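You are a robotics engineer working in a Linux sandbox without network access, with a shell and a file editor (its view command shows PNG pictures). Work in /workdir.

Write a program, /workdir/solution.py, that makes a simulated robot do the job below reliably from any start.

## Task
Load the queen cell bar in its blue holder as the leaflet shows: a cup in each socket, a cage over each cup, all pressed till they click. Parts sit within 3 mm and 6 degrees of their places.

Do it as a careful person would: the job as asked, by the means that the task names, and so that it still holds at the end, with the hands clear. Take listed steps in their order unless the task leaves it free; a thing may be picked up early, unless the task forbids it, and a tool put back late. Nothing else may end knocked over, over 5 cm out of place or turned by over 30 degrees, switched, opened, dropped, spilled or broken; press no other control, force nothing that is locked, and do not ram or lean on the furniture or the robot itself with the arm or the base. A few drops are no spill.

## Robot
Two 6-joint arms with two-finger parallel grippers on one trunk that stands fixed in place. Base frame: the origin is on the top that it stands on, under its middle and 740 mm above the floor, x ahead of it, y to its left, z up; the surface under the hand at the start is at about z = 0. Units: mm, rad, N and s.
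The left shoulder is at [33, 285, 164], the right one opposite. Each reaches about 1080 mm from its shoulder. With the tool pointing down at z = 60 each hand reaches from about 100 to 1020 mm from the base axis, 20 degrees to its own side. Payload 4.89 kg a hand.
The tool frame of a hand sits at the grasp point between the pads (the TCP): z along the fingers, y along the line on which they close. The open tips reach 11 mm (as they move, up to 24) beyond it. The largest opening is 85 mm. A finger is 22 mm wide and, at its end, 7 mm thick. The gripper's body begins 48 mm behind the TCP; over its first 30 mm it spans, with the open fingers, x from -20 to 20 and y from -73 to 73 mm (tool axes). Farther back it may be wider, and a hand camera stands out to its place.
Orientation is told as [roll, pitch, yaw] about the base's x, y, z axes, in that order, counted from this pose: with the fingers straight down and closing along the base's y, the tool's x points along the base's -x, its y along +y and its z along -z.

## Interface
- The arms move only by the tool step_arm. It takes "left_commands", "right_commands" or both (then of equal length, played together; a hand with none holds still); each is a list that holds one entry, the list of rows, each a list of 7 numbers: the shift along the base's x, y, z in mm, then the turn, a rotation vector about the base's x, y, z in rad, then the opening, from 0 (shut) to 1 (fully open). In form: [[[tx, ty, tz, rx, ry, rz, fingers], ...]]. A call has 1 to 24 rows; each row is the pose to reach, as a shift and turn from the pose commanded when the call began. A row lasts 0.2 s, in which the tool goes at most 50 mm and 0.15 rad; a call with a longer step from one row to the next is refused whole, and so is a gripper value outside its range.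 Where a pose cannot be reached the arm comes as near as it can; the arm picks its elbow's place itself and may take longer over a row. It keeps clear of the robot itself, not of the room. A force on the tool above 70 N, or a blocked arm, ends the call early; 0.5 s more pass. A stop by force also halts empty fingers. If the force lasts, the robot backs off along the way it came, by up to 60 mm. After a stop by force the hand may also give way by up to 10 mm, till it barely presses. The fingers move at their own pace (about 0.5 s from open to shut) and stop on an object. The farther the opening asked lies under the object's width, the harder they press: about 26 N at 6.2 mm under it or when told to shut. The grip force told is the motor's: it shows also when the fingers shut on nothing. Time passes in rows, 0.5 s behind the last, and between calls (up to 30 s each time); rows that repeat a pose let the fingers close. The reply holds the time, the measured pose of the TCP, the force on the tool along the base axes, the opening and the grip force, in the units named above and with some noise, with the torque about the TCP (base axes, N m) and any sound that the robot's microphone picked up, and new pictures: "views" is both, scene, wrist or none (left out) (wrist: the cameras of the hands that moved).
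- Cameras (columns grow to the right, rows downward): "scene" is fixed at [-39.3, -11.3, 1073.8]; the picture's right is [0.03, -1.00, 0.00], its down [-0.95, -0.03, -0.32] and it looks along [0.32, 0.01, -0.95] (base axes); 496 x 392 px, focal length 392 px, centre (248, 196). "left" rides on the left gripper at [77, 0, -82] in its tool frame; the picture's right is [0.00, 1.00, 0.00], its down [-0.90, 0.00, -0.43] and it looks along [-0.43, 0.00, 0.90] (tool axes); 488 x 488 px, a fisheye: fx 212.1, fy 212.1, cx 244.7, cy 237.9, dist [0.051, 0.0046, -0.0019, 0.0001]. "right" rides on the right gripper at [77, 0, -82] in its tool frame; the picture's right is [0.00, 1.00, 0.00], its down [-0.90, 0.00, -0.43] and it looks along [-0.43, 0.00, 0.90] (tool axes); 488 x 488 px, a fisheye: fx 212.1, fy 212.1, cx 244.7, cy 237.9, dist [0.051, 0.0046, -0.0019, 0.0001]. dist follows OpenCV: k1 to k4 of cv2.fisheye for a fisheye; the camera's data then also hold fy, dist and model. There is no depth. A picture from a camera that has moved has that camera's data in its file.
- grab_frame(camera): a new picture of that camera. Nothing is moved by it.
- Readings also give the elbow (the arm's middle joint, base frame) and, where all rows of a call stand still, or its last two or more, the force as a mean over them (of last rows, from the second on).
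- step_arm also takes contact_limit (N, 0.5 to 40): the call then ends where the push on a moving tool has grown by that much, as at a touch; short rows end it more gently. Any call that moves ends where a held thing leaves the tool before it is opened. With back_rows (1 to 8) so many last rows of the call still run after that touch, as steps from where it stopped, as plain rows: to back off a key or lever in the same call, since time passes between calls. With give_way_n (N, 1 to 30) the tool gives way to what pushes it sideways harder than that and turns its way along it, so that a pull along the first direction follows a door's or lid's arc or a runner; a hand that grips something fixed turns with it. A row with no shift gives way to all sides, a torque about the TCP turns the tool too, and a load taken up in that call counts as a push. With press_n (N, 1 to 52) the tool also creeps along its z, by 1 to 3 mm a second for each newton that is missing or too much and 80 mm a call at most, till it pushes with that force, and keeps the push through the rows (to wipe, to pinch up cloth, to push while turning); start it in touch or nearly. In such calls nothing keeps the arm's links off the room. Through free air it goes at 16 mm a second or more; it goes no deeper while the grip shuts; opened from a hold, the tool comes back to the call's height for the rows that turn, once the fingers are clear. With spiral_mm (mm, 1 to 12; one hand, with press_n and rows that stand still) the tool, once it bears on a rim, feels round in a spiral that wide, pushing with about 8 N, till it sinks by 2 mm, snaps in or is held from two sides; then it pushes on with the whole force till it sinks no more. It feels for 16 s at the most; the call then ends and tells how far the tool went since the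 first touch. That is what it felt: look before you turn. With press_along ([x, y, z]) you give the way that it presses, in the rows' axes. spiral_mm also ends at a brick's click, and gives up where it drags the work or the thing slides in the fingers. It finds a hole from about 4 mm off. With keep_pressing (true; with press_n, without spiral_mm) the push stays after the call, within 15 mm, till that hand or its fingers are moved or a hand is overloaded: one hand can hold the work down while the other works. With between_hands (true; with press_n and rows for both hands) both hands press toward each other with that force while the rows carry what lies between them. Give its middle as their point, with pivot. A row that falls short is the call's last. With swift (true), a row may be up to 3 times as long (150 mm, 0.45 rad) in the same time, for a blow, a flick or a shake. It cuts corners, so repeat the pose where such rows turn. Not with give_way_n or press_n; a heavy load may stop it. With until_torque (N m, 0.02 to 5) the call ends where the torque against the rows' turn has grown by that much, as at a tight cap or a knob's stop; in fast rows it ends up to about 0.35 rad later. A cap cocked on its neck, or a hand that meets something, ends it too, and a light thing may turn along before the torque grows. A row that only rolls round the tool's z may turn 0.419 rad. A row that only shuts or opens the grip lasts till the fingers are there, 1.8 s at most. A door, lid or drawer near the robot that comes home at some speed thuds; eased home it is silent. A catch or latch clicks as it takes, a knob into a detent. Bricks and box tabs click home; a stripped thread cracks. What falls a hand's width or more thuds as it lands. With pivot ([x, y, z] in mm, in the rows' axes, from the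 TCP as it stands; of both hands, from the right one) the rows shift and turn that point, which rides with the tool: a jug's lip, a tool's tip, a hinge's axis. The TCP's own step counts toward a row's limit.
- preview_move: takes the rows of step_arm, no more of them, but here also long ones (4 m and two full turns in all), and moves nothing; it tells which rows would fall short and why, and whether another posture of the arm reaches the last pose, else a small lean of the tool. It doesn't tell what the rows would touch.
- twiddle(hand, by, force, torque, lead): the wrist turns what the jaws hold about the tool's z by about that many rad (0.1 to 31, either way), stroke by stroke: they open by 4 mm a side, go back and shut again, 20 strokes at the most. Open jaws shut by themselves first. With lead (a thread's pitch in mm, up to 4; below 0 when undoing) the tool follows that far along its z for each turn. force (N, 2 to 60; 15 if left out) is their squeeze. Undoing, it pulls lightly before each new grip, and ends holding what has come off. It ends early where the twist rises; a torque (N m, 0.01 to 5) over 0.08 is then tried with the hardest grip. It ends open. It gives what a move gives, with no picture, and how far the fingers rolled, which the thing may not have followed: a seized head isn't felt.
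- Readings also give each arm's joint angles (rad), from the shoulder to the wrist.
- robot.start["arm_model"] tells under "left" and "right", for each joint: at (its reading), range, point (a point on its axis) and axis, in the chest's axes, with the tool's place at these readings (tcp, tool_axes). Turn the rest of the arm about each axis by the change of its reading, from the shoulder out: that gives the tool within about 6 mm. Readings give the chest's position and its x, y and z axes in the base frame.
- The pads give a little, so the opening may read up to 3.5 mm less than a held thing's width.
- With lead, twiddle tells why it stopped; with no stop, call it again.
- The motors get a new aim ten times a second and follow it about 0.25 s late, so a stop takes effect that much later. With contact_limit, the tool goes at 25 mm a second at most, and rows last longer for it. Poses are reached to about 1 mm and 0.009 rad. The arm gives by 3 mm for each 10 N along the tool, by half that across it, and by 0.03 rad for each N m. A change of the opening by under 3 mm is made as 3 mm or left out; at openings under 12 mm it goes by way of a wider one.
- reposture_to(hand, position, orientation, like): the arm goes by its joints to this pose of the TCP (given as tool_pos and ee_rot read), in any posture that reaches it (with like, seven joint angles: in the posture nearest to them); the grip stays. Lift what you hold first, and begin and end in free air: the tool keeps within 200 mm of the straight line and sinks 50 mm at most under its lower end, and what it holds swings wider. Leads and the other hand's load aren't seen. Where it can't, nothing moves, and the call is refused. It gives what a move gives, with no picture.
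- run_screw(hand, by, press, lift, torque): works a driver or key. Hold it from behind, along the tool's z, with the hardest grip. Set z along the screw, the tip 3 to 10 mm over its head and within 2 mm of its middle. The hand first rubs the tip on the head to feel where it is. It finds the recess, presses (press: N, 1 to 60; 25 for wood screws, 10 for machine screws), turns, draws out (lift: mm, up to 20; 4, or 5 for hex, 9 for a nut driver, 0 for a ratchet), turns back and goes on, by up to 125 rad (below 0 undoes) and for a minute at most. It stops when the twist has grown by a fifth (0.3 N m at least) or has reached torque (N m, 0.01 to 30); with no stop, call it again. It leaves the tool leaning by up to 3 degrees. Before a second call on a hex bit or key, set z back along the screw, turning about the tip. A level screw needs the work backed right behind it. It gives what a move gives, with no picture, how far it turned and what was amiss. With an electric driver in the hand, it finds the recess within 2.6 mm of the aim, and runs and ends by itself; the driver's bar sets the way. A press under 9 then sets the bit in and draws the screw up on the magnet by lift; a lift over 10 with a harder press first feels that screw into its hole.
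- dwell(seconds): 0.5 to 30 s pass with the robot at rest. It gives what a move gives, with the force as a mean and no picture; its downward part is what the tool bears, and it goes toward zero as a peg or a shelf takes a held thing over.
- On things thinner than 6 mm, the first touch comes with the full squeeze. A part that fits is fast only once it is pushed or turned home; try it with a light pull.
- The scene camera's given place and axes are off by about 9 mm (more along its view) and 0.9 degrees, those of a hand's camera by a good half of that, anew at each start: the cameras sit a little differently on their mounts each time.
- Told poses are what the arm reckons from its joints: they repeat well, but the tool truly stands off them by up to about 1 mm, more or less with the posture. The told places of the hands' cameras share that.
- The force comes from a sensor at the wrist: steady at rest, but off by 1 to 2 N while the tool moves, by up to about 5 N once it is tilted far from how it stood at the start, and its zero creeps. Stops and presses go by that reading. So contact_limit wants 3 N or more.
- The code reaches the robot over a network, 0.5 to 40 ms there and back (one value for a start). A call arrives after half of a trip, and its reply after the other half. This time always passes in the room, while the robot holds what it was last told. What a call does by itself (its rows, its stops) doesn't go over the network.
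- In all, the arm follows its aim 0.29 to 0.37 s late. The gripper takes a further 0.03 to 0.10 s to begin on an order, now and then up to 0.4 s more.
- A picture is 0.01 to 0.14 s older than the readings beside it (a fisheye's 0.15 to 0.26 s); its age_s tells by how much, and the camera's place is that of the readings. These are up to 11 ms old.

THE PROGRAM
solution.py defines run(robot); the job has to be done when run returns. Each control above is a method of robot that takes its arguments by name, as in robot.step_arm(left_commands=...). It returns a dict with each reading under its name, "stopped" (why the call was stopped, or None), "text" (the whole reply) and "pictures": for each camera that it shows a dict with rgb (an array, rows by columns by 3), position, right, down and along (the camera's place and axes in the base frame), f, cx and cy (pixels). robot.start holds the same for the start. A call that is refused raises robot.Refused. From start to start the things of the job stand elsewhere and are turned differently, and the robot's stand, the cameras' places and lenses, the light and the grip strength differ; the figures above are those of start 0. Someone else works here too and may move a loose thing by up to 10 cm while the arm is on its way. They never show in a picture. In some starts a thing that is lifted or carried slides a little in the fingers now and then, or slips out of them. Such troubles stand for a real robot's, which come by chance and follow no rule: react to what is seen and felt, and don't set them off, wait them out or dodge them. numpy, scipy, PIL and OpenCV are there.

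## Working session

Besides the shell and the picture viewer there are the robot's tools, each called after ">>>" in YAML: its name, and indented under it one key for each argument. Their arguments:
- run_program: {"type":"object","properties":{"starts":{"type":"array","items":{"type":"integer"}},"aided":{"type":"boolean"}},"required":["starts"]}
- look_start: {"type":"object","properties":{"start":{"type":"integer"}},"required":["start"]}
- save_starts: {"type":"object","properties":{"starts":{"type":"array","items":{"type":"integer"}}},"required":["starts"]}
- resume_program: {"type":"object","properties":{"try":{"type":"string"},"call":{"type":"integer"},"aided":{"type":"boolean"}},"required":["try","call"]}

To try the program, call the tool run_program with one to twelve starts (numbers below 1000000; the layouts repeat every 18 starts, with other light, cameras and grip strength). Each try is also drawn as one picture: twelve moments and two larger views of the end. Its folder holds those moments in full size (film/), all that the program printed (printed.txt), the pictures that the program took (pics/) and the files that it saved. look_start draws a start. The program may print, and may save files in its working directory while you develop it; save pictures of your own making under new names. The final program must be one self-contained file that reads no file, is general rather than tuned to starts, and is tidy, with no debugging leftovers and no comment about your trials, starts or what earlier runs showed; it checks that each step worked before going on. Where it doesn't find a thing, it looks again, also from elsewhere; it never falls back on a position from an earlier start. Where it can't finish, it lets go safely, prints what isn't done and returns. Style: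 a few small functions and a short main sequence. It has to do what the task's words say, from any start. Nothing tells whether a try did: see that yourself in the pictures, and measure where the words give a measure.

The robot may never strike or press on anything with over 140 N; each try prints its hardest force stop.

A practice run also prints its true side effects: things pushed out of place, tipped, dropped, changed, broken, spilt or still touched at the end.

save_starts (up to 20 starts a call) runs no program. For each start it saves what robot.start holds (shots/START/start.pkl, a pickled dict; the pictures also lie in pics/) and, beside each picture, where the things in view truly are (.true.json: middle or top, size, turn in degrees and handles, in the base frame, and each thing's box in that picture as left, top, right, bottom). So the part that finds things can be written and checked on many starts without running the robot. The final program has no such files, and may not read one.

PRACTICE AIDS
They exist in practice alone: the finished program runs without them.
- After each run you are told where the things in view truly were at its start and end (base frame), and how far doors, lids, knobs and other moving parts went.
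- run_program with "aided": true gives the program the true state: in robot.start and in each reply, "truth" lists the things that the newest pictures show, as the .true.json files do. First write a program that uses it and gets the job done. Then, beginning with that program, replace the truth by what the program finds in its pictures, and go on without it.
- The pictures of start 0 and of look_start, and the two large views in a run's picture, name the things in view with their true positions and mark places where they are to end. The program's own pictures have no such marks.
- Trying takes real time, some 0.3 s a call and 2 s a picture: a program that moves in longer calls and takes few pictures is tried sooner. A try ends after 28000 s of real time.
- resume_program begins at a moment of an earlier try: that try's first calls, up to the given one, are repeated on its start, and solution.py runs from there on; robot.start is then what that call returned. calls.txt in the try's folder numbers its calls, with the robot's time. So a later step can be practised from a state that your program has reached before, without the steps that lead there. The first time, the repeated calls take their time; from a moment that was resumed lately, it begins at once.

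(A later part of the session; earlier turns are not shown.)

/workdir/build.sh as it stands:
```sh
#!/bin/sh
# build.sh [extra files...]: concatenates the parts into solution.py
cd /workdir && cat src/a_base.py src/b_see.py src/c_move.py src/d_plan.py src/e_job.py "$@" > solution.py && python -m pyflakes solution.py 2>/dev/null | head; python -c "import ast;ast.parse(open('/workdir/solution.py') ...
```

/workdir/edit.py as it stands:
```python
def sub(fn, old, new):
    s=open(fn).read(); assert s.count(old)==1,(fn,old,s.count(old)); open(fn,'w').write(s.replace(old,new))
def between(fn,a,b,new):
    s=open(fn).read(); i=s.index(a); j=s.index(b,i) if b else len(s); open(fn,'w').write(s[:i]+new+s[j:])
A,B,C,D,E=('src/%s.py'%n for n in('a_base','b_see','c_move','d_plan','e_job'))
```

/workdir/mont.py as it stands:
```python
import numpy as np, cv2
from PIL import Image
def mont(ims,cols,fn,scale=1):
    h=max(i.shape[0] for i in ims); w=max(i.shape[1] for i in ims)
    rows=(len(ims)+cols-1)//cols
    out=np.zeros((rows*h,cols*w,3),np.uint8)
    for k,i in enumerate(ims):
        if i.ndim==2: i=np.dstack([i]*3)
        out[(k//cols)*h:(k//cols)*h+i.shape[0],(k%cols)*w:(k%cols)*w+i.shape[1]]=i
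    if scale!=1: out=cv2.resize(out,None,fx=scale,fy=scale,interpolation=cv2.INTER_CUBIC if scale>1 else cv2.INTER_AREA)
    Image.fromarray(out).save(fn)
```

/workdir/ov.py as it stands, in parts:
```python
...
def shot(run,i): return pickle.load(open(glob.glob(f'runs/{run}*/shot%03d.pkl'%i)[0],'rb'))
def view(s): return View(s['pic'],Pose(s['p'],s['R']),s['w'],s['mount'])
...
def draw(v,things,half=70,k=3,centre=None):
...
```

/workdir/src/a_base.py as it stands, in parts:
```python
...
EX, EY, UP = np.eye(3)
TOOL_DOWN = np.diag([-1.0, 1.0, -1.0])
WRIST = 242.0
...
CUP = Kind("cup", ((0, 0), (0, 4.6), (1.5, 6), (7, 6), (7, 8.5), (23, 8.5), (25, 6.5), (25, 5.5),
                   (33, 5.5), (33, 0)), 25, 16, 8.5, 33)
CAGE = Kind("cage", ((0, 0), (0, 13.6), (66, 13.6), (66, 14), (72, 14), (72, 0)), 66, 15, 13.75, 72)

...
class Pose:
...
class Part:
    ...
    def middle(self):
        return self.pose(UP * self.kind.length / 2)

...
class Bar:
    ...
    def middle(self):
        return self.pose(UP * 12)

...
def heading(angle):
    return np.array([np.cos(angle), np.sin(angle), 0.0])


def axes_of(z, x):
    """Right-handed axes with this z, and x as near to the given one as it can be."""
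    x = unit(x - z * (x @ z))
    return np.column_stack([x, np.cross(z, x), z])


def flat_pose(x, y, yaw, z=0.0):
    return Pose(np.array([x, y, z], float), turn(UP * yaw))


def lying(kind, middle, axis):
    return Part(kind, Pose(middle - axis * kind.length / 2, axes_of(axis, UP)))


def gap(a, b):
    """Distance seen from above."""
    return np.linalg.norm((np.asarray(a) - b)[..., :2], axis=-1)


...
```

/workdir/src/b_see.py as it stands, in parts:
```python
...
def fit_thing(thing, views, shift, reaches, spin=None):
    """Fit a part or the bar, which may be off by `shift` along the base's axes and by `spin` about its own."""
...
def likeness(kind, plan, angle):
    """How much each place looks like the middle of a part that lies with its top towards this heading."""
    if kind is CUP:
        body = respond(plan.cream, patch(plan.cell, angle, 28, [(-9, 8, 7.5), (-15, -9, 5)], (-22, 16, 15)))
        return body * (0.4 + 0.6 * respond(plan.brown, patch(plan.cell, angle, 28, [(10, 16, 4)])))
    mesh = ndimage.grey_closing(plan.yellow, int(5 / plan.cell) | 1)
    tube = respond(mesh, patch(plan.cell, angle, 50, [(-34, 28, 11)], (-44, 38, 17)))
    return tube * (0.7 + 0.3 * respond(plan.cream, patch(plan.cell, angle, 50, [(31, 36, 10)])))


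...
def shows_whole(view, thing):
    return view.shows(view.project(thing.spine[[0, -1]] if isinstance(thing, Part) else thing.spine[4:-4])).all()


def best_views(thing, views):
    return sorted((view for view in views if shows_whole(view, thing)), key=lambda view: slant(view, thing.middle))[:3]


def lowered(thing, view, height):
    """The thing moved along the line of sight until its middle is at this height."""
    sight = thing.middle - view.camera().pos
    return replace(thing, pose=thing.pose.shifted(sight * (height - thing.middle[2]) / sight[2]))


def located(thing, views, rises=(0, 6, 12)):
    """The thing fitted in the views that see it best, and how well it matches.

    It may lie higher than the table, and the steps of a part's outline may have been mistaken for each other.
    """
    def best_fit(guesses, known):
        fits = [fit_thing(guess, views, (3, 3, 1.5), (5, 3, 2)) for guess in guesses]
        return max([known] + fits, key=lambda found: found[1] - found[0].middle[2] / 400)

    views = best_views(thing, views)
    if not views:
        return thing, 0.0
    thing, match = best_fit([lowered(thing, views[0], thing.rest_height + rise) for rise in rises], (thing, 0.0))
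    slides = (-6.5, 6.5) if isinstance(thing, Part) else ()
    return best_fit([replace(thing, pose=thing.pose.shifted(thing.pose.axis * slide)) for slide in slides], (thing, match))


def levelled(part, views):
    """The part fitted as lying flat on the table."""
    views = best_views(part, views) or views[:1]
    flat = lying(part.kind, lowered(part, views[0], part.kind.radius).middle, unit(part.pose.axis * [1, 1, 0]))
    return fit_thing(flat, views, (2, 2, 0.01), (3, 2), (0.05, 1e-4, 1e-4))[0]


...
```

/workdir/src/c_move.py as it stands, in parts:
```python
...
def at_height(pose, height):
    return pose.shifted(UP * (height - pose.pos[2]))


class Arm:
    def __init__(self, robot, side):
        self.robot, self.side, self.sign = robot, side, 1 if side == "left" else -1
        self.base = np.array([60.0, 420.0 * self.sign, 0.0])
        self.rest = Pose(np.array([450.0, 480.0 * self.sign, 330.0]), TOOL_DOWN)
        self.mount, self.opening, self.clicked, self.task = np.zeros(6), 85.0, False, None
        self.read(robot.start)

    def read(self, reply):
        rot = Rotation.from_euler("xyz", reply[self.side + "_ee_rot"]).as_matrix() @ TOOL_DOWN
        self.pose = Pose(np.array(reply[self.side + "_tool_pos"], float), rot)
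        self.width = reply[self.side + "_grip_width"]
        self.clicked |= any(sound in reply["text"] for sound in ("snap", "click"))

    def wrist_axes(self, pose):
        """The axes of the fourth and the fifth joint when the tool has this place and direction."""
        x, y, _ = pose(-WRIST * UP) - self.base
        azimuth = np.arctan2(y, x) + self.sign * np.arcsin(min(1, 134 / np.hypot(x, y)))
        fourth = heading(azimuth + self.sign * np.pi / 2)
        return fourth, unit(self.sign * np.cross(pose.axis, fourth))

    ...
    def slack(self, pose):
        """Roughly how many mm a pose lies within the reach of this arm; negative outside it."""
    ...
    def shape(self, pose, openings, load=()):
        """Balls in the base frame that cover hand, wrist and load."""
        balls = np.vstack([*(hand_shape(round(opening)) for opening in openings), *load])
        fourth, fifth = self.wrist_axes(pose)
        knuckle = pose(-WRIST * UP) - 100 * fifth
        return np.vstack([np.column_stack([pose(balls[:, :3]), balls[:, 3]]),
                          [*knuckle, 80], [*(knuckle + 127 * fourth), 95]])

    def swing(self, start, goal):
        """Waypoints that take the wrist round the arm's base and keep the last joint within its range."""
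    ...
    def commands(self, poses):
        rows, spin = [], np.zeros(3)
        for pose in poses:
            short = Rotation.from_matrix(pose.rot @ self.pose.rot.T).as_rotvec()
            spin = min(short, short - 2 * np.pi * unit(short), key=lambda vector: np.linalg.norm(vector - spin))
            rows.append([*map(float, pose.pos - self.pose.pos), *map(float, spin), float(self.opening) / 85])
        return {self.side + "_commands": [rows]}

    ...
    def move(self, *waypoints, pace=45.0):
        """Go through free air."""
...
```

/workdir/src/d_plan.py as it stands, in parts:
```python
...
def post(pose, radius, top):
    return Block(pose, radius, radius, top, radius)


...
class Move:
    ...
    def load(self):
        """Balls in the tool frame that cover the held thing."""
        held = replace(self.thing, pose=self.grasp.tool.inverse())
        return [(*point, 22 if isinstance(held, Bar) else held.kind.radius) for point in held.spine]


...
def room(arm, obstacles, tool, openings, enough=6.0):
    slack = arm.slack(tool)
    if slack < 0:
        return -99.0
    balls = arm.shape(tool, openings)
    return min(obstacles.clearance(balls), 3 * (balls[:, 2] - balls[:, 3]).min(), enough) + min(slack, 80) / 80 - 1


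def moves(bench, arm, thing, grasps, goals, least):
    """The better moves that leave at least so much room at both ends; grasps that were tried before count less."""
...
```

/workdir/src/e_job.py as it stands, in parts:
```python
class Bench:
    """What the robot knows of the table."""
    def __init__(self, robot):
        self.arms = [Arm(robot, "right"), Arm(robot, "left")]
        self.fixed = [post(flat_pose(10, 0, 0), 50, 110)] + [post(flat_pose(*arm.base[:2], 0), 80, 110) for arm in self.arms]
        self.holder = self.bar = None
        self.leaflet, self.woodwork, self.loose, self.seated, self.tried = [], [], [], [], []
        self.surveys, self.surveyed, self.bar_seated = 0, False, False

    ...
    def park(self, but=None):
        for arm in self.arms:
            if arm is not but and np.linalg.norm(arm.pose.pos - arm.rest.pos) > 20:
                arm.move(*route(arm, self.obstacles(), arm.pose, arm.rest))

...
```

```bash
cd /workdir; python - <<'E'
exec(open('edit.py').read())
sub(A,'((0, 0), (0, 13.6), (66, 13.6), (66, 14), (72, 14), (72, 0)), 66, 15','((0, 0), (0, 13.6), (64, 13.6), (64, 14), (72, 14), (72, 0)), 64, 15')
sub(B,'[(-34, 28, 11)]','[(-34, 27, 11)]')
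sub(B,'[(31, 36, 10)]','[(29, 36, 10)]')
between(B,'def located(','def levelled','''def located(thing, views, rises=(0, 6, 12)):
    """The thing fitted in the views that see it best, and how well it matches.

    It may lie higher than the table, and the ends and steps of a part may have been mistaken for each other.
    """
    def best_fit(guesses, known):
        fits = [fit_thing(guess, views, (3, 3, 1.5), (5, 3, 2)) for guess in guesses]
        return max([known] + fits, key=lambda found: found[1] - found[0].middle[2] / 400)

    views = best_views(thing, views)
    if not views:
        return thing, 0.0
    thing, match = best_fit([lowered(thing, views[0], thing.rest_height + rise) for rise in rises], (thing, 0.0))
    if isinstance(thing, Bar):
        return thing, match
    axis = thing.pose.axis
    return best_fit([lying(thing.kind, thing.middle + axis * slide, axis * way)
                     for slide, way in ((-7, 1), (7, 1), (0, -1))], (thing, match))


''')
E
time python t_cage.py
```

```text
232
cup near 108 match,axial,lateral,z,yaw,slant: mean [0.92, -0.04, -0.05, 0.53, 0.09, 0.32] sd [0.05, 0.51, 0.45, 0.73, 0.44, 0.09] n>3: 0
cup far 51 match,axial,lateral,z,yaw,slant: mean [0.88, 0.22, 0.12, 0.37, 0.07, 0.82] sd [0.06, 0.91, 0.8, 1.53, 1.09, 0.16] n>3: 0
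cage near 101 match,axial,lateral,z,yaw,slant: mean [0.93, -0.07, 0.1, 0.17, 0.1, 0.34] sd [0.04, 0.97, 0.52, 0.61, 0.49, 0.1] n>3: 2
cage far 73 match,axial,lateral,z,yaw,slant: mean [0.9, -0.1, -0.07, 0.18, 0.08, 0.85] sd [0.08, 0.54, 1.96, 1.12, 1.67, 0.16] n>3: 0
012_start9/shot069 cage [0.8 0.5 7.3 0.7 1.1 0.7] [373. -36.  14.]
018_start25/shot016 cage [ 0.8  7.8 -0.3 -0.2  0.3  0.5] [380.  40.  14.]
018_start25/shot059 cage [ 0.7 -3.7 -1.7 -3.3  0.4  0.5] [438. -68.  14.]
real	2m41.594s
user	5m17.113s
sys	0m2.018s
```

```bash
cd /workdir; cat > t_show.py <<'E'
import sys; args=sys.argv[1:]; sys.argv=['x']
exec(open('ov.py').read().split("if __name__")[0])
R=pickle.load(open('fits.pkl','rb'))
C=[r for r in R if (abs(r[3])>3 or abs(r[4])>2.5) and r[7]<0.8]
ims=[]
for k in (0,1):
  for r in C[:3]:
    run,i=r[0].split('/shot')
    fitp=Part(CAGE if r[1]=='cage' else CUP,Pose(r[8],r[9]))
    v=view(shot(run,int(i)+k))
    ims.append(draw(v,[fitp],half=64,k=3))
    print(r[0],np.array(r[2:8]),shows_whole(v,fitp))
mont(ims,3,'v/a.png')
E
python t_show.py
```

```text
012_start9/shot069 [0.83 0.47 7.26 0.69 1.12 0.75] True
018_start25/shot016 [ 0.81  7.78 -0.28 -0.15  0.3   0.55] True
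018_start25/shot059 [ 0.69 -3.67 -1.67 -3.3   0.39  0.55] True
012_start9/shot069 [0.83 0.47 7.26 0.69 1.12 0.75] False
018_start25/shot016 [ 0.81  7.78 -0.28 -0.15  0.3   0.55] True
018_start25/shot059 [ 0.69 -3.67 -1.67 -3.3   0.39  0.55] True
```

View /workdir/v/a.png

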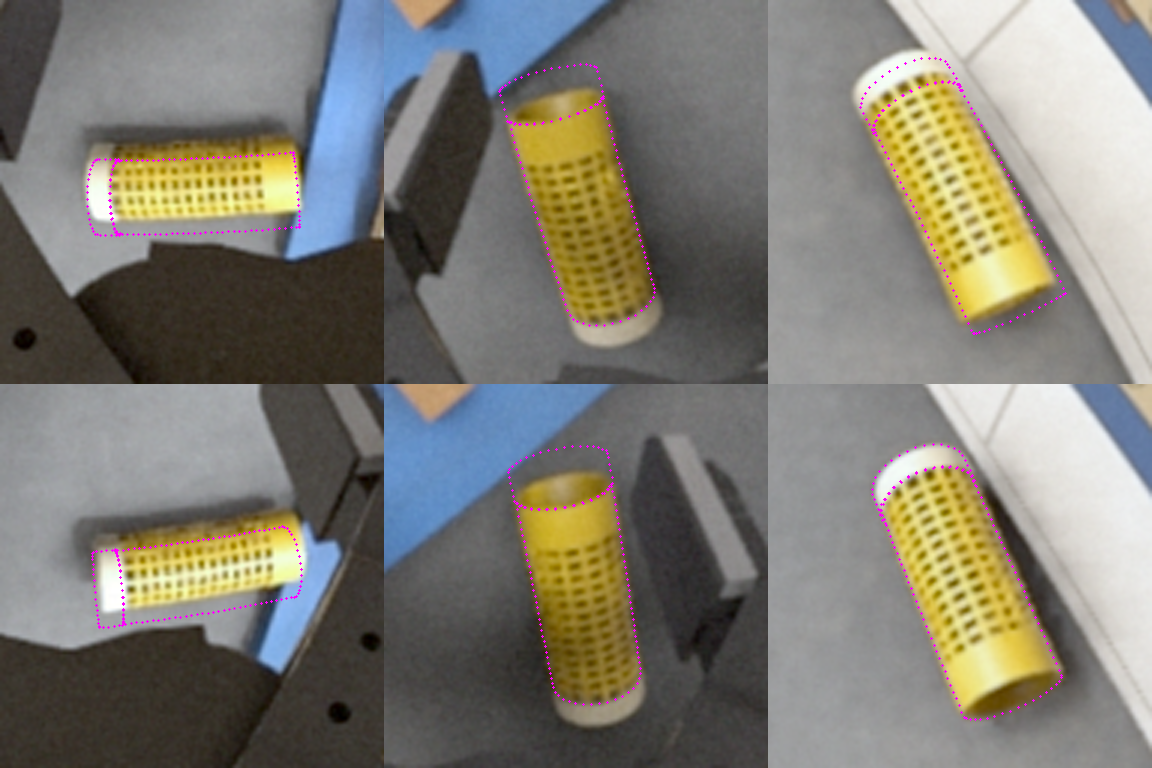

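```bash
cd /workdir; python - <<'E'
exec(open('edit.py').read())
sub(B,'((-7, 1), (7, 1), (0, -1))]','((-7, 1), (7, 1), (0, -1), (-8, -1))]')
E
grep -h "  down\|  top\|spiral\|heard" runs/018_start23/log.txt | sed 's/  */ /g' | cut -c1-230 | tail -42; grep -h "  down" runs/018_*/log.txt | awk '{$1="";print}' | tr -d '[]' | awk '{printf "%s ", $3}'; echo;  grep -h "  top" runs/018_*/log.txt | tr -d '[]' | awk '{printf "%s%s ", $4,substr($5,1,1)}'
```

```text
 #182 t278 {'press_n': 24} [339.9, -4.4, 94.6] F [-3.4, -2.7, 23.7] w 0.0 ['heard: snap']
 top [ 0.3 0.33 -0.54] True
 down [ 0.33 -0.26 1.6 ]
 top [ 0.04 -0.6 0.96] False
 #222 t327 {'press_n': 24} [340.0, 39.2, 94.7] F [-1.8, 2.3, 23.4] w 0.0 ['heard: snap']
 top [ 0.04 -0.48 -0.24] True
 down [0.29 0.04 2.11]
 top [-0.32 -0.13 0.87] False
 #279 t403 {'press_n': 24} [339.6, 84.6, 94.6] F [-4.7, -0.5, 24.3] w 0.0 ['heard: snap']
 top [-0.15 0.27 -0.33] True
 down [ 0.59 -0.06 2.21]
 top [-0.04 0.22 0.78] False
 #354 t479 {'press_n': 24} [340.2, 129.9, 94.6] F [-2.1, 0.5, 22.3] w 0.0 ['heard: snap']
 top [-0.54 0.22 -0.42] True
 down [-0.05 0.51 -0.32]
 top [-0.17 -0.24 0.85] False
 #382 t535 {'press_n': 24} [340.1, -49.8, 132.5] F [-1.2, -2.8, 22.5] w 0.0 ['heard: snap']
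 top [ 0.14 0.08 -0.25] True
 down [0.54 0.62 7.92]
 #408 t591 {'press_n': 9, 'spiral_mm': 5, 'press_along': [0, 0, -1]} [327.6, 4.2, 88.9] F [-2.1, -1.1, 0.8] w 26.2 ["right hand out of reach, approached as far as the arm can: row 3 (row 3: the arm would meet the robot's body; sho
 down [ 0.91 -1.48 6.05]
 #410 t607 {'press_n': 9, 'spiral_mm': 5, 'press_along': [0, 0, -1]} [325.9, 5.7, 88.9] F [-1.7, -3.6, 1.2] w 26.2 ['the right tool went since the first touch: [-1.4, 1.2, 0.2]', 'stopped in row 3 (right hand): it sank and bears a
 down [-0.2 0.3 5.78]
 #414 t619 {} [227.5, -290.0, 51.0] F [-1.5, -1.2, 3.8] w 27.0 ['heard: pop']
 #443 t660 {} [484.7, -409.5, 330.8] F [-0.6, 0.3, 1.2] w 85.1 ['the right upper arm leant on something, up to 101 N', 'heard: pop', 'stopped in row 13 (right hand): the arm was blocked (upper arm on something outside); the comman
 down [-0.27 0.1 -2.39]
 top [ 0.29 -0.51 -3.74] False
 down [-0.43 -0.05 39.79]
 #543 t872 {'press_n': 9, 'spiral_mm': 5, 'press_along': [0, 0, -1]} [344.0, 11.0, 129.7] F [1.3, 0.4, 6.0] w 26.2 ['the right tool went since the first touch: [-3.7, 3.1, -0.1]']
 down [-3.64 2.76 39.76]
 #545 t891 {'press_n': 9, 'spiral_mm': 5, 'press_along': [0, 0, -1]} [345.7, 16.6, 130.2] F [-0.3, -1.4, 5.2] w 26.2 ['the right tool went since the first touch: [1.7, 5.1, 0.6]']
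 #546 t892 {'contact_limit': 7} [346.5, 16.4, 130.7] F [1.6, -0.2, 1.0] w 26.2 ['heard: pop', "stopped in row 3 (right hand): the force on the tool changed by as much as was asked; the commanded pose now lies on the row's line, as
 down [-1.18 7.61 40.88]
 down [ 0.11 1.1 28.23]
 #603 t1001 {'press_n': 9, 'spiral_mm': 5, 'press_along': [0, 0, -1]} [346.1, 14.5, 86.3] F [2.2, -0.6, -0.8] w 27.0 ['the right tool went since the first touch: [-1.3, 4.8, -20.2]', 'stopped in row 3 (right hand): it sank and bea
 down [-1.23 4.12 7.03]
 #605 t1020 {'press_n': 9, 'spiral_mm': 5, 'press_along': [0, 0, -1]} [342.5, 14.6, 79.8] F [2.2, 0.9, 0.8] w 26.2 ['the right tool went since the first touch: [-3.8, 0.0, -6.4]']
 down [-6.12 3.77 0.47]
 top [ 0.33 0.25 -3.04] True
 down [-0.16 0.6 1.74]
 #682 t1172 {} [351.5, 5.4, 101.6] F [1.3, 0.0, 5.2] w 36.5 ['heard: thud']
 top [-0.04 -0.15 -3.54] False
0.11 1.29 0.14 2.41 1.13 1.05 5.96 -1.53 -1.03 0.71 0.45 0.64 1.08 1.48 1.83 2.14 1.72 1.62 1.09 0.93 0.42 1.37 1.25 0.78 0.99 1.6 1.6 2.11 2.21 -0.32 7.92 6.05 5.78 -2.39 39.79 39.76 40.88 28.23 7.03 0.47 1.74 -0.32 2.18 1.49 1.6 0.95 1.92 -1.44 0.75 0.8 0.19 1.47 0.92 2.15 1.14 2.17 0.78 5.83 0.47 1.07 0.75 0.62 -0.24 1.91 0.38 2.09 1.62 1.4 1.99 1.6 33.57 -0.28 0.16 0.32 0.87 5.88 -1.66 
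0.88F -0.22T 0.97F -0.23T 1.16F -0.14T 0.86F -0.34T 0.85F -0.15T 0.98F -0.12T 0.97F -0.03T 0.96F -0.24T 1.06F -0.14T 1.05F -0.35T 0.75F -0.15T 0.96F -0.34T 1.06F -0.34T 0.97F -0.43T 0.98F -0.02T 0.85F -0.35T 1.36F 0.06T 1.06F -0.44T 1.17F -0.23T 1.18F 0.08T 1.05F -0.35T 0.76F -0.54T 0.96F -0.24T 0.87F -0.33T 0.78F -0.42T 0.85F -0.25T -3.74F -3.04T -3.54F 0.94F -0.46T 0.85F -0.45T 0.86F -0.14T 0.88F -0.42T 0.89F -0.41T 0.74F -0.36T 0.85F -0.35T 0.76F -0.54T 0.98F -0.22T 0.79F -0.11T 1.27F -0.13T 1.27F 0.07T 0.66F -0.74T 0.46F -0.64T 0.56F -0.64T 0.67F -0.63T 1.07F 0.17T 0.66F -0.44T 0.66F -0.54T 0.66F -0.54T 0.74F -0.36T 0.85F -0.45T 0.76F -0.34T 0.87F -0.53T 0.78F -0.22T 0.94F -0.26T 0.85F -0.25T 0.86F -0.34T 0.87F -0.23T 0.78F -0.42T 
```

```bash
cd /workdir; grep -h "preview\|SETBACK" runs/018_*/log.txt | sed 's/  */ /g' | cut -c1-200 | sort | uniq -c | sort -rn | head -40; python - <<'E'
import pickle
s=pickle.load(open('/workdir/shots/0/start.pkl','rb'))
import pprint; pprint.pprint(s['arm_model'],width=200)
E
```

```text
      4 SETBACK on a closer look there is no room for the fingers
      3 SETBACK the cage did not click home
      3 SETBACK a cage is not where it was
      2 SETBACK the thing slipped out of the fingers
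      2 SETBACK it would not go in
      1 SETBACK the right arm did not get there: stopped in row 14 (right hand): the arm was blocked (upper arm on something outside); the commanded pose is now the measured one
      1 SETBACK the right arm did not get there: stopped in row 13 (right hand): the arm was blocked (upper arm on something outside); the commanded pose is now the measured one
      1 SETBACK the left arm did not get there: out of reach
      1 SETBACK the fingers did not close on the thing
      1  #522 preview left hand would fall short: row 9, 10, 11 (row 9: the arm would meet the other arm; short by 15.0 mm and 0.14 rad; another posture of the arm reaches 
      1  #476 preview left hand would fall short: row 6, 7, 8, 9, 10 (row 6: the arm would meet the other arm; short by 12.0 mm and 0.384 rad; another posture of the arm re
      1  #475 preview left hand would fall short: row 6, 7, 8, 9 (row 6: the arm would meet the other arm; short by 12.0 mm and 0.384 rad; another posture of the arm reache
      1  #470 preview left hand would fall short: row 9, 10, 11, 12, 13 (row 9: the arm would meet the other arm; short by 46.0 mm and 0.401 rad; another posture of the arm
      1  #459 preview left hand would fall short: row 10, 11, 12, 13, 14, 15 (row 10: the arm would meet the other arm; short by 45.0 mm and 0.157 rad; another posture of t
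      1  #440 preview left hand would fall short: row 9, 10, 11, 12, 13 (row 9: the arm would meet the robot's body; short by 64.0 mm and 0.611 rad; no clear posture reache
      1  #439 preview left hand would fall short: row 10, 11, 12, 13, 14, 15 (row 10: the arm would meet the robot's body; short by 45.0 mm and 0.541 rad; another posture o
      1  #435 preview left hand would fall short: row 2, 3, 4, 5, 6, 7, 8, 9, 10, 11, 12 (row 2: the arm would meet the other arm; short by 22.0 mm and 0.436 rad; no clear 
      1  #434 preview left hand would fall short: row 6 (row 6: the arm would meet the other arm; short by 4.0 mm and 0.0 rad; another posture of the arm reaches the last p
      1  #433 preview left hand would fall short: row 5, 6 (row 5: the arm would meet the other arm; short by 10.0 mm and 0.0 rad; no clear posture reaches the last pose fr
      1  #418 preview right hand would fall short: row 22 (row 22: the arm would meet the other arm; short by 48.0 mm and 0.0 rad; no clear posture reaches the last pose fr
      1  #394 preview right hand would fall short: row 15 (row 15: the arm would meet the other arm; short by 47.0 mm and 0.0 rad; no clear posture reaches the last pose fr
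      1  #360 preview left hand would fall short: row 10, 11, 12, 13, 14, 15 (row 10: the arm would meet the other arm; short by 66.0 mm and 0.244 rad; another posture of t
      1  #348 preview left hand would fall short: row 2, 3, 4, 5, 6, 7, 8, 9, 10, 11, 12 (row 2: the arm would meet the other arm; short by 7.0 mm and 0.087 rad; another po
      1  #347 preview left hand would fall short: row 3, 4, 5, 6, 7, 8, 9, 10 (row 3: the arm would meet the other arm; short by 47.0 mm and 0.384 rad; another posture of t
      1  #344 preview left hand would fall short: row 2, 3 (row 2: the arm would meet the other arm; short by 4.0 mm and 0.07 rad; another posture of the arm reaches the la
      1  #343 preview left hand would fall short: row 2, 3 (row 2: the arm would meet the other arm; short by 4.0 mm and 0.07 rad; another posture of the arm reaches the la
      1  #342 preview left hand would fall short: row 3, 4, 5, 6, 7, 8, 9, 10, 11 (row 3: the arm would meet the other arm; short by 11.0 mm and 0.297 rad; another posture 
      1  #341 preview left hand would fall short: row 3, 4, 5, 6, 7, 8, 9, 10, 11 (row 3: the arm would meet the other arm; short by 11.0 mm and 0.297 rad; another posture 
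      1  #340 preview left hand would fall short: row 3, 4, 5, 6, 7, 8, 9, 10, 11 (row 3: the arm would meet the other arm; short by 11.0 mm and 0.332 rad; another posture 
      1  #339 preview left hand would fall short: row 3, 4, 5, 6, 7, 8, 9, 10, 11 (row 3: the arm would meet the other arm; short by 11.0 mm and 0.332 rad; another posture 
      1  #338 preview left hand would fall short: row 2, 3 (row 2: the arm would meet the other arm; short by 4.0 mm and 0.07 rad; another posture of the arm reaches the la
      1  #337 preview left hand would fall short: row 2, 3 (row 2: the arm would meet the other arm; short by 4.0 mm and 0.07 rad; another posture of the arm reaches the la
      1  #336 preview left hand would fall short: row 3, 4, 5, 6, 7, 8, 9, 10 (row 3: the arm would meet the other arm; short by 10.0 mm and 0.297 rad; another posture of t
      1  #335 preview left hand would fall short: row 3, 4, 5, 6, 7, 8, 9, 10 (row 3: the arm would meet the other arm; short by 10.0 mm and 0.297 rad; another posture of t
      1  #334 preview left hand would fall short: row 3, 4, 5, 6, 7, 8, 9, 10 (row 3: the arm would meet the other arm; short by 9.0 mm and 0.279 rad; another posture of th
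      1  #333 preview left hand would fall short: row 3, 4, 5, 6, 7, 8, 9, 10 (row 3: the arm would meet the other arm; short by 9.0 mm and 0.279 rad; another posture of th
      1  #332 preview left hand would fall short: row 3, 4, 5, 6, 7, 8, 9, 10, 11 (row 3: the arm would meet the other arm; short by 10.0 mm and 0.297 rad; another posture 
      1  #331 preview left hand would fall short: row 3, 4, 5, 6, 7, 8, 9, 10, 11 (row 3: the arm would meet the other arm; short by 10.0 mm and 0.297 rad; another posture 
      1  #330 preview left hand would fall short: row 3, 4, 5, 6, 7, 8, 9, 10 (row 3: the arm would meet the other arm; short by 10.0 mm and 0.297 rad; another posture of t
      1  #329 preview left hand would fall short: row 3, 4, 5, 6, 7, 8, 9, 10 (row 3: the arm would meet the other arm; short by 10.0 mm and 0.297 rad; another posture of t
{'left': {'at': [0.19705, 0.02897, 0.0, 1.54182, 1.57062, 1.57097, 0.19827],
          'axis': [[0.0, 0.0, -1.0], [0.1957, 0.9807, 0.0], [0.0, 0.0, 0.0], [0.1957, 0.9807, 0.0], [-0.1957, -0.9807, 0.0], [0.9807, -0.1957, 0.0], [-0.0001, -0.0001, 1.0]],
          'point': [[60.0, 420.0, 0.0], [33.0, 284.7, 0.0], [33.0, 284.7, 0.0], [70.7, 410.7, 424.9], [455.1, 334.0, 424.9], [430.2, 209.5, 424.9], [528.3, 189.9, 324.9]],
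          'range': [[-2.96706, 2.96706], [-1.65806, 1.95477], [0.0, 0.0], [0.03491, 2.86234], [-1.15192, 4.76475], [-2.96706, 2.96706], [-3.05433, 3.05433]],
          'slides': [False, False, False, False, False, False, False],
          'tcp': [528.3, 189.9, 182.9],
          'tool_axes': [[-1.0, -0.0013, -0.0001], [-0.0013, 1.0, 0.0001], [0.0001, 0.0001, -1.0]]},
 'right': {'at': [-0.12741, -0.27524, 0.0, 1.79106, 1.51495, 1.56975, -0.12811],
           'axis': [[0.0, 0.0, 1.0], [0.1271, 0.9919, 0.0], [0.0, 0.0, 0.0], [0.1271, 0.9919, 0.0], [-0.1271, -0.9919, 0.0], [-0.9919, 0.1271, 0.0009], [-0.0007, 0.0011, -1.0]],
           'point': [[60.0, -420.0, 0.0], [77.5, -283.1, 0.0], [77.5, -283.1, 0.0], [-53.7, -398.4, 409.0], [334.6, -448.1, 430.6], [350.7, -322.1, 430.6], [449.8, -334.7, 330.5]],
           'range': [[-2.96706, 2.96706], [-1.65806, 1.95477], [0.0, 0.0], [0.03491, 2.86234], [-1.15192, 4.76475], [-2.96706, 2.96706], [-3.05433, 3.05433]],
           'slides': [False, False, False, False, False, False, False],
           'tcp': [449.7, -334.6, 188.5],
           'tool_axes': [[-1.0, -0.0008, 0.0007], [-0.0008, 1.0, 0.0011], [-0.0007, 0.0011, -1.0]]}}
```

```bash
cd /workdir; cat src/x1.py; cat > src/x1.py <<'E'

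import pickle
def log(*a): pass
def run(robot):
    bench=Bench(robot); bench.park(); rng=np.random.default_rng(0); out=[]
    for arm in bench.arms:
        arm.move(Pose(np.array([400,100*arm.sign,250.]),TOOL_DOWN))
        n=0
        while n<250:
            lean=np.radians(rng.uniform(0,58)); az=rng.uniform(-2,2)
            axis=heading(az)*np.sin(lean)-UP*np.cos(lean)
            p=Pose(np.array([rng.uniform(130,420),arm.sign*rng.uniform(-380,120),rng.choice([12,12,60,130])]),axes_of(axis,heading(rng.uniform(0,6.3))))
            if arm.slack(p)<0 or p(-WRIST*UP)[0]>330: continue
            n+=1
            w=arm.swing(arm.pose,at_height(p,250))+[p]
            picks=np.unique(np.linspace(0,len(w)-1,24).round().astype(int))
            try: t=robot.preview_move(**arm.commands([w[i] for i in picks]))['text']
            except robot.Refused as e: t='refused '+str(e)
            out.append((arm.side,p.pos,p.rot,len(picks),t))
        arm.move(arm.rest)
    pickle.dump(out,open('prev2.pkl','wb'))
E
./build.sh src/x1.py
```

```text
def run(robot):
    bench = Bench(robot)
    s = robot.start
    log(s["text"])
    pickle.dump((robot.grab_frame(camera="scene")["pictures"]["scene"], {k: v for k, v in s.items() if k != "pictures"}), open("scene.pkl", "wb"))
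    arm = bench.arms[1]; f, g = arm.wrist_axes(arm.pose); w = arm.pose(-WRIST * UP)
    log(w, w - 100 * g, w - 100 * g + 127 * f)
1254 solution.py
```

>>> run_program:
  starts: [8]

```text
start 8: the program ran to its end; ended at 30 s after 506 calls; force stops 0; side effects: none; picture: runs/019_start8/film.png
truly, at the start (base frame, mm): cell bar middle [199.0, 84.0, 12.0], turned -96.0 degrees; queen cell cup middle [356.0, 158.0, 9.0], turned -46.0 degrees; roller cage middle [204.0, -192.0, 14.0], turned -160.0 degrees; queen cell cup middle [117.0, 81.0, 9.0], turned 143.0 degrees; roller cage middle [111.0, -26.0, 14.0], turned 153.0 degrees; queen cell cup middle [416.0, 326.0, 9.0], turned -151.0 degrees; roller cage middle [381.0, -348.0, 14.0], turned -140.0 degrees; queen cell cup middle [127.0, 174.0, 9.0], turned -163.0 degrees; roller cage middle [385.0, -208.0, 14.0], turned 15.0 degrees; queen cell cup middle [402.0, 382.0, 9.0], turned -178.0 degrees; roller cage middle [265.0, -164.0, 14.0], turned 116.0 degrees; cell bar leaflet middle [573.0, -60.0, 133.0], turned -88.0 degrees; cage rack middle [303.0, -262.0, 11.0], turned -74.0 degrees; cup rack middle [290.0, 305.0, 10.0], turned -90.0 degrees
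truly, at the end (base frame, mm): cell bar middle [199.0, 84.0, 12.0], turned -96.0 degrees; queen cell cup middle [356.0, 158.0, 9.0], turned -46.0 degrees; roller cage middle [204.0, -192.0, 14.0], turned -160.0 degrees; queen cell cup middle [117.0, 81.0, 9.0], turned 143.0 degrees; roller cage middle [111.0, -26.0, 14.0], turned 153.0 degrees; queen cell cup middle [416.0, 326.0, 9.0], turned -151.0 degrees; roller cage middle [381.0, -348.0, 14.0], turned -140.0 degrees; queen cell cup middle [127.0, 174.0, 9.0], turned -163.0 degrees; roller cage middle [385.0, -208.0, 14.0], turned 15.0 degrees; queen cell cup middle [402.0, 382.0, 9.0], turned -178.0 degrees; roller cage middle [265.0, -164.0, 14.0], turned 116.0 degrees; frame bottom bar middle [320.0, 625.0, 25.0], turned -90.0 degrees; frame top bar middle [260.0, 625.0, 30.0], turned -90.0 degrees; bar rest middle [290.0, 625.0, 10.0], turned -90.0 degrees; cup rack middle [290.0, 305.0, 10.0], turned -90.0 degrees; cage rack middle [303.0, -262.0, 11.0], turned -74.0 degrees
```

```bash
cd /workdir; cat > t_sh.py <<'E'
import sys; sys.argv=['x']
exec(open('ov.py').read().split("if __name__")[0])
import collections
class R: start=pickle.load(open('shots/0/start.pkl','rb'))
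arms={s:Arm(R,s) for s in('left','right')}
D=pickle.load(open('runs/019_start8/prev2.pkl','rb'))
rows=[]
for side,p,r,n,t in D:
    a=arms[side]; P=Pose(p,r)
    ok='every row is in reach' in t
    m=re.search(r'short: row ([\d, ]+)',t); last=bool(m) and n in [int(x) for x in m.group(1).split(',') if x.strip()]
    why='ok' if ok else re.search(r'row \d+: ([^;)]*)',t).group(1)+(' last' if last else ' way')
    b=a.shape(P,(40,)); 
    rows.append((why,a,P,b))
print(collections.Counter(r[0] for r in rows))
def feat(r,c):
    b=r[3]; c=np.array([c[0],-c[1]*r[1].sign]); return (gap(b[:,:3],[*c,0])-b[:,3]).min()
ok=[r for r in rows if r[0]=='ok']; bad=[r for r in rows if 'other arm last' in r[0]]
for cx in(60,80,100,126):
  for cy in (280,300,320):
    fo=np.array([feat(r,(cx,cy)) for r in ok]); fb=np.array([feat(r,(cx,cy)) for r in bad])
    th=np.arange(20,160,5); e=[(fo<t).sum()+(fb>=t).sum() for t in th]; t=th[np.argmin(e)]
    print(cx,cy,t,min(e),(fo<t).sum(),(fb>=t).sum())
for r in rows:
    if 'body last' in r[0]:
        b=r[3]; d=gap(b[:,:3],[10,0,0])-b[:,3]; i=d.argmin(); print(r[1].side,r[2].pos,r[2].axis,'pole',round(d[i]),b[i],'own',round(gap(r[2](-WRIST*UP),r[1].base)))
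E
python t_sh.py | head -70
```

```text
Counter({'ok': 441, 'the arm would meet the other arm last': 36, "the arm would meet the robot's body last": 20, 'the arm would meet the other arm way': 3})
60 280 95 22 12 10
60 300 100 20 5 15
60 320 130 18 13 5
80 280 90 20 13 7
80 300 100 19 11 8
80 320 120 15 12 3
100 280 75 18 11 7
100 300 95 18 15 3
100 320 95 19 2 17
126 280 50 20 1 19
126 300 70 17 2 15
126 320 85 18 4 14
right [219.97 137.08  60.  ] [ 0.66  0.07 -0.74] pole -42 [ 35.78  28.11 210.87  80.  ] own 541
right [197.39 -20.94  12.  ] [ 0.74 -0.06 -0.67] pole -59 [ 18.98  -6.63 174.88  70.  ] own 415
right [182.99 -60.05  60.  ] [ 0.63 -0.57 -0.53] pole -75 [ 14.65   0.58 251.19  80.  ] own 498
right [223.46 -18.32  12.  ] [ 0.26  0.67 -0.7 ] pole 135 [146.29 -57.46  48.83  13.  ] own 260
right [194.51 101.13  12.  ] [ 0.7   0.16 -0.7 ] pole -52 [  6.47 -27.66 140.91  80.  ] own 483
right [130.56 -65.    12.  ] [ 0.07  0.36 -0.93] pole 50 [ 79.47 -35.78 123.83  28.  ] own 274
right [140.38 -26.41  12.  ] [-0.2   0.69 -0.7 ] pole 91 [117.39 -50.87 133.83  28.  ] own 262
right [158.47 104.28  60.  ] [ 0.74  0.31 -0.6 ] pole -28 [-19.85  30.03 205.78  70.  ] own 457
right [156.51 134.65 130.  ] [ 0.56  0.54 -0.62] pole -59 [ 20.14   3.73 281.08  70.  ] own 426
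right [177.35 -72.96  12.  ] [ 0.75 -0.25 -0.62] pole -51 [ -3.56 -13.56 161.35  70.  ] own 411
right [235.42 -13.99  12.  ] [ 0.36  0.65 -0.67] pole 140 [ 144.34 -100.75   24.11   28.  ] own 264
right [156.18  13.12  60.  ] [ 0.68  0.07 -0.73] pole -51 [ -8.44  -4.83 236.47  70.  ] own 421
right [237.39 128.55  12.  ] [ 0.7   0.43 -0.57] pole -27 [ 46.33 -38.81  75.66  80.  ] own 445
left [159.99   4.02  60.  ] [ 0.67  0.49 -0.56] pole -39 [-12.85 -33.76 253.03  80.  ] own 538
left [152.1   -2.25  12.  ] [-0.23 -0.78 -0.58] pole 109 [119.26   1.55  -6.9    0.  ] own 277
left [231.34 -20.3   12.  ] [ 0.74  0.31 -0.59] pole -63 [ 27.23   0.8  174.67  80.  ] own 514
left [ 172.45 -189.     60.  ] [ 0.7  -0.38 -0.6 ] pole -53 [ -9.61 -19.26 141.29  80.  ] own 519
left [ 130.98 -129.93  130.  ] [ 0.55 -0.13 -0.82] pole -54 [-16.31  -2.93 305.33  80.  ] own 523
left [175.43  12.02  12.  ] [ 0.02 -0.71 -0.71] pole 79 [96.13 62.92 96.21 28.  ] own 261
left [189.38 -49.55  12.  ] [ 0.63  0.12 -0.76] pole -60 [ 13.68  20.04 193.25  80.  ] own 498
```

```bash
cd /workdir; cat >> t_sh.py <<'E'
print('----')
pole=lambda r,c:(gap(r[3][:,:3],[*c,0])-r[3][:,3]).min()
body=[r for r in rows if 'body last' in r[0] and pole(r,(10,0))<0]
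for c in((10,0),(0,0),(-20,0),(-40,0)):
    print(c,np.sort([pole(r,c) for r in ok])[:8],np.sort([pole(r,c) for r in body])[-5:])
def f3(r):
    a,P=r[1],r[2]; f,g=a.wrist_axes(P); w=P(-WRIST*UP); s=np.array([120,-300*a.sign,0])
    return [gap(w,s),gap(w-100*g,s),gap(w-100*g+127*f,s),gap(P([81,0,-97]),s),gap(w,a.base*[1,-1,1]),w[2]]
print(np.array(sorted([f3(r) for r in bad],key=lambda x:min(x[:3]))).round())
print(np.array(sorted([f3(r) for r in ok],key=lambda x:min(x[:3])))[:25].round())
E
python t_sh.py | sed -n '/----/,$p'
```

```text
----
(10, 0) [-40.81 -34.42 -30.63 -25.12 -24.42 -21.91 -20.89 -20.28] [-50.82 -41.86 -39.23 -27.66 -26.84]
(0, 0) [-31.03 -24.52 -22.08 -16.02 -15.04 -13.35 -12.73 -10.41] [-49.52 -43.87 -34.5  -34.   -19.56]
(-20, 0) [-11.28  -4.64  -3.75   2.81   3.4    4.21   4.72   4.94] [-32.76 -30.46 -29.69 -17.54  -3.15]
(-40, 0) [ 8.58 15.29 15.33 17.66 21.66 22.08 23.5  23.55] [-12.76 -10.65  -9.75   0.82  14.65]
[[138. 190. 277. 229. 271. 147.]
 [138. 202. 297.  73. 270. 249.]
 [145. 240. 295. 129. 273. 251.]
 [147. 215. 308.  73. 280. 254.]
 [151. 181. 295. 195. 273. 235.]
 [153. 242. 310.  74. 285. 296.]
 [156. 183. 299. 102. 282. 249.]
 [159. 210. 311.  57. 291. 209.]
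 [165. 195. 308.  21. 293. 283.]
 [168. 217. 309.  83. 302. 144.]
 [169. 199. 309.  95. 302. 269.]
 [170. 269. 289. 232. 280. 230.]
 [173. 258. 296.  49. 292. 260.]
 [178. 175. 300. 188. 282. 248.]
 [179. 265. 294. 181. 293. 212.]
 [186. 275. 285. 207. 289. 177.]
 [186. 253. 312.  97. 312. 280.]
 [189. 285. 291. 156. 290. 233.]
 [194. 240. 332.  60. 328. 160.]
 [202. 294. 335. 183. 321. 352.]
 [203. 273. 299. 156. 314. 299.]
 [206. 276. 277. 121. 304. 219.]
 [209. 287. 364.  75. 341. 349.]
 [219. 301. 327. 125. 332. 252.]
 [222. 249. 364.  95. 354. 215.]
 [222. 275. 335.  57. 347. 144.]
 [226. 305. 352. 109. 347. 197.]
 [231. 316. 299. 202. 319. 197.]
 [234. 301. 378. 164. 365. 202.]
 [237. 290. 382. 110. 371. 183.]
 [238. 307. 395. 166. 371. 339.]
 [244. 311. 395. 103. 376. 212.]
 [247. 286. 395. 145. 381. 290.]
 [248. 325. 359. 190. 364. 198.]
 [252. 288. 398. 213. 386. 176.]
 [296. 357. 429. 216. 423. 172.]]
[[137. 216. 299. 175. 272. 246.]
 [145. 229. 304. 223. 278. 277.]
 [145. 219. 301. 158. 279. 214.]
 [145. 222. 304. 214. 279. 290.]
 [145. 233. 304. 198. 277. 352.]
 [146. 186. 296. 291. 271. 216.]
 [147. 234. 287. 190. 273. 244.]
 [149. 181. 294. 175. 274. 208.]
 [149. 207. 304. 269. 283. 232.]
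 [150. 229. 301. 227. 282. 326.]
 [150. 239. 305. 220. 281. 246.]
 [153. 168. 288. 164. 272. 312.]
 [153. 199. 306. 220. 281. 301.]
 [155. 178. 295. 200. 279. 209.]
 [156. 215. 305. 189. 290. 317.]
 [156. 241. 283. 232. 277. 194.]
 [157. 172. 291. 142. 270. 246.]
 [157. 238. 281. 297. 278. 170.]
 [158. 228. 306. 212. 291. 250.]
 [160. 237. 267. 202. 273. 219.]
 [161. 240. 322. 203. 295. 338.]
 [168. 162. 288. 259. 271. 144.]
 [166. 260. 318. 237. 294. 302.]
 [166. 187. 305. 214. 287. 302.]
 [184. 167. 294. 199. 277. 243.]]
```

```bash
cd /workdir; python - <<'E'
exec(open('edit.py').read())
sub(C,'''        self.rest = Pose(np.array([450.0, 480.0 * self.sign, 330.0]), TOOL_DOWN)
''','''        self.rest = Pose(np.array([450.0, 480.0 * self.sign, 330.0]), TOOL_DOWN)
        self.other_shoulder = np.array([126.0, -300.0 * self.sign, 0.0])
''')
sub(D,'''    balls = arm.shape(tool, openings)
    return min(obstacles''','''    balls = arm.shape(tool, openings)
    slack = min(slack, (gap(balls[:, :3], arm.other_shoulder) - balls[:, 3]).min() - 70)
    if slack < 0:
        return -99.0
    return min(obstacles''')
sub(E,'''        self.fixed = [post(flat_pose(10, 0, 0), 50, 110)] + [post(flat_pose(*arm.base[:2], 0), 80, 110) for arm in self.arms]
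''','''        self.fixed = [post(flat_pose(10, 0, 0), 50, 110), post(flat_pose(-40, 0, 0), 12, 1100)]
        self.fixed += [post(flat_pose(*arm.base[:2], 0), 80, 110) for arm in self.arms]
''')
E
sed -n '/^def room/,/^def moves/p' src/d_plan.py; grep -n "snap\|pop" runs/018_start23/log.txt | sed -n 7,10p | cut -c1-700; grep -h "spiral_mm" runs/01[678]*/log.txt | sed 's/  */ /g; s/{.*}//' | cut -c1-420
```

```text
def room(arm, obstacles, tool, openings, enough=6.0):
    slack = arm.slack(tool)
    if slack < 0:
        return -99.0
    balls = arm.shape(tool, openings)
    slack = min(slack, (gap(balls[:, :3], arm.other_shoulder) - balls[:, 3]).min() - 70)
    if slack < 0:
        return -99.0
    return min(obstacles.clearance(balls), 3 * (balls[:, 2] - balls[:, 3]).min(), enough) + min(slack, 80) / 80 - 1


def moves(bench, arm, thing, grasps, goals, least):
271:  #408 t591 {'press_n': 9, 'spiral_mm': 5, 'press_along': [0, 0, -1]} [327.6, 4.2, 88.9] F [-2.1, -1.1, 0.8] w 26.2 ["right hand out of reach, approached as far as the arm can: row 3 (row 3: the arm would meet the robot's body; short by 0.0 mm and 0.0 rad)", 'the right tool went since the first touch: [-0.2, -2.3, -1.8]', 'heard: snap', 'stopped in row 3 (right hand): it sank and bears again, or is held from two sides; the commanded pose is now the measured one']
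278:  #414 t619 {} [227.5, -290.0, 51.0] F [-1.5, -1.2, 3.8] w 27.0 ['heard: pop']
297:  #443 t660 {} [484.7, -409.5, 330.8] F [-0.6, 0.3, 1.2] w 85.1 ['the right upper arm leant on something, up to 101 N', 'heard: pop', 'stopped in row 13 (right hand): the arm was blocked (upper arm on something outside); the commanded pose is now the measured one']
369:  #546 t892 {'contact_limit': 7} [346.5, 16.4, 130.7] F [1.6, -0.2, 1.0] w 26.2 ['heard: pop', "stopped in row 3 (right hand): the force on the tool changed by as much as was asked; the commanded pose now lies on the row's line, as far along as the tool got"]
 #4 t192  [308.9, -50.0, 68.4] F [-1.5, 0.8, 0.8] w 17.1 ['the left tool went since the first touch: [-2.8, 0.3, -6.4]', 'stopped in row 3 (left hand): it sank and bears again, or is held from two sides; the commanded pose is now the measured one']
 #9 t201  [308.0, -49.3, 68.3] F [-0.9, 0.1, -0.6] w 17.1 ['the left tool went since the first touch: [-1.0, -2.4, -6.2]', 'stopped in row 3 (left hand): it sank and bears again, or is held from two sides; the commanded pose is now the measured one']
 #13 t210  [307.2, -49.9, 68.4] F [-0.3, -0.1, 1.0] w 17.1 ['the left tool went since the first touch: [1.0, 1.9, -5.7]', 'stopped in row 3 (left hand): it sank and bears again, or is held from two sides; the commanded pose is now the measured one']
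 #17 t232  [309.1, -48.2, 66.2] F [-8.2, -2.2, 7.5] w 16.8 ['the left tool went since the first touch: [1.2, 2.0, -2.2]']
 #21 t247  [309.2, -51.1, 65.7] F [-2.4, 1.4, 0.3] w 16.8 ['the left tool went since the first touch: [-4.3, 2.4, -6.7]', 'stopped in row 3 (left hand): it sank and bears again, or is held from two sides; the commanded pose is now the measured one']
 #25 t263  [307.8, -49.9, 65.5] F [-1.3, -0.8, -0.1] w 16.8 ['the left tool went since the first touch: [-0.9, 0.5, -0.3]', 'stopped in row 3 (left hand): it sank and bears again, or is held from two sides; the commanded pose is now the measured one']
 #278 t517  [341.4, -62.9, 78.9] F [-1.2, -0.3, 2.6] w 26.8 ['the left tool went since the first touch: [-1.9, 2.9, -7.1]', 'stopped in row 3 (left hand): it sank and bears again, or is held from two sides; the commanded pose is now the measured one']
 #408 t591  [327.6, 4.2, 88.9] F [-2.1, -1.1, 0.8] w 26.2 ["right hand out of reach, approached as far as the arm can: row 3 (row 3: the arm would meet the robot's body; short by 0.0 mm and 0.0 rad)", 'the right tool went since the first touch: [-0.2, -2.3, -1.8]', 'heard: snap', 'stopped in row 3 (right hand): it sank and bears again, or is held from two sides; the commanded pose is now the measured one']
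 #410 t607  [325.9, 5.7, 88.9] F [-1.7, -3.6, 1.2] w 26.2 ['the right tool went since the first touch: [-1.4, 1.2, 0.2]', 'stopped in row 3 (right hand): it sank and bears again, or is held from two sides; the commanded pose is now the measured one']
 #543 t872  [344.0, 11.0, 129.7] F [1.3, 0.4, 6.0] w 26.2 ['the right tool went since the first touch: [-3.7, 3.1, -0.1]']
 #545 t891  [345.7, 16.6, 130.2] F [-0.3, -1.4, 5.2] w 26.2 ['the right tool went since the first touch: [1.7, 5.1, 0.6]']
 #603 t1001  [346.1, 14.5, 86.3] F [2.2, -0.6, -0.8] w 27.0 ['the right tool went since the first touch: [-1.3, 4.8, -20.2]', 'stopped in row 3 (right hand): it sank and bears again, or is held from two sides; the commanded pose is now the measured one']
 #605 t1020  [342.5, 14.6, 79.8] F [2.2, 0.9, 0.8] w 26.2 ['the right tool went since the first touch: [-3.8, 0.0, -6.4]']
 #283 t507  [304.1, 191.0, 68.1] F [-2.2, 3.1, 0.3] w 17.2 ['the left tool went since the first touch: [0.1, -1.2, -1.8]', 'stopped in row 3 (left hand): it sank and bears again, or is held from two sides; the commanded pose is now the measured one']
 #306 t570  [347.3, -40.4, 99.9] F [4.2, -0.1, 3.8] w 27.5 ['the right tool went since the first touch: [0.1, -3.3, -25.8]', 'stopped in row 3 (right hand): it sank and bears again, or is held from two sides; the commanded pose is now the measured one']
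 #481 t921  [348.6, 146.0, 90.8] F [1.4, -10.4, 8.9] w 26.9 ['the left tool went since the first touch: [1.4, 2.0, -1.4]']
```

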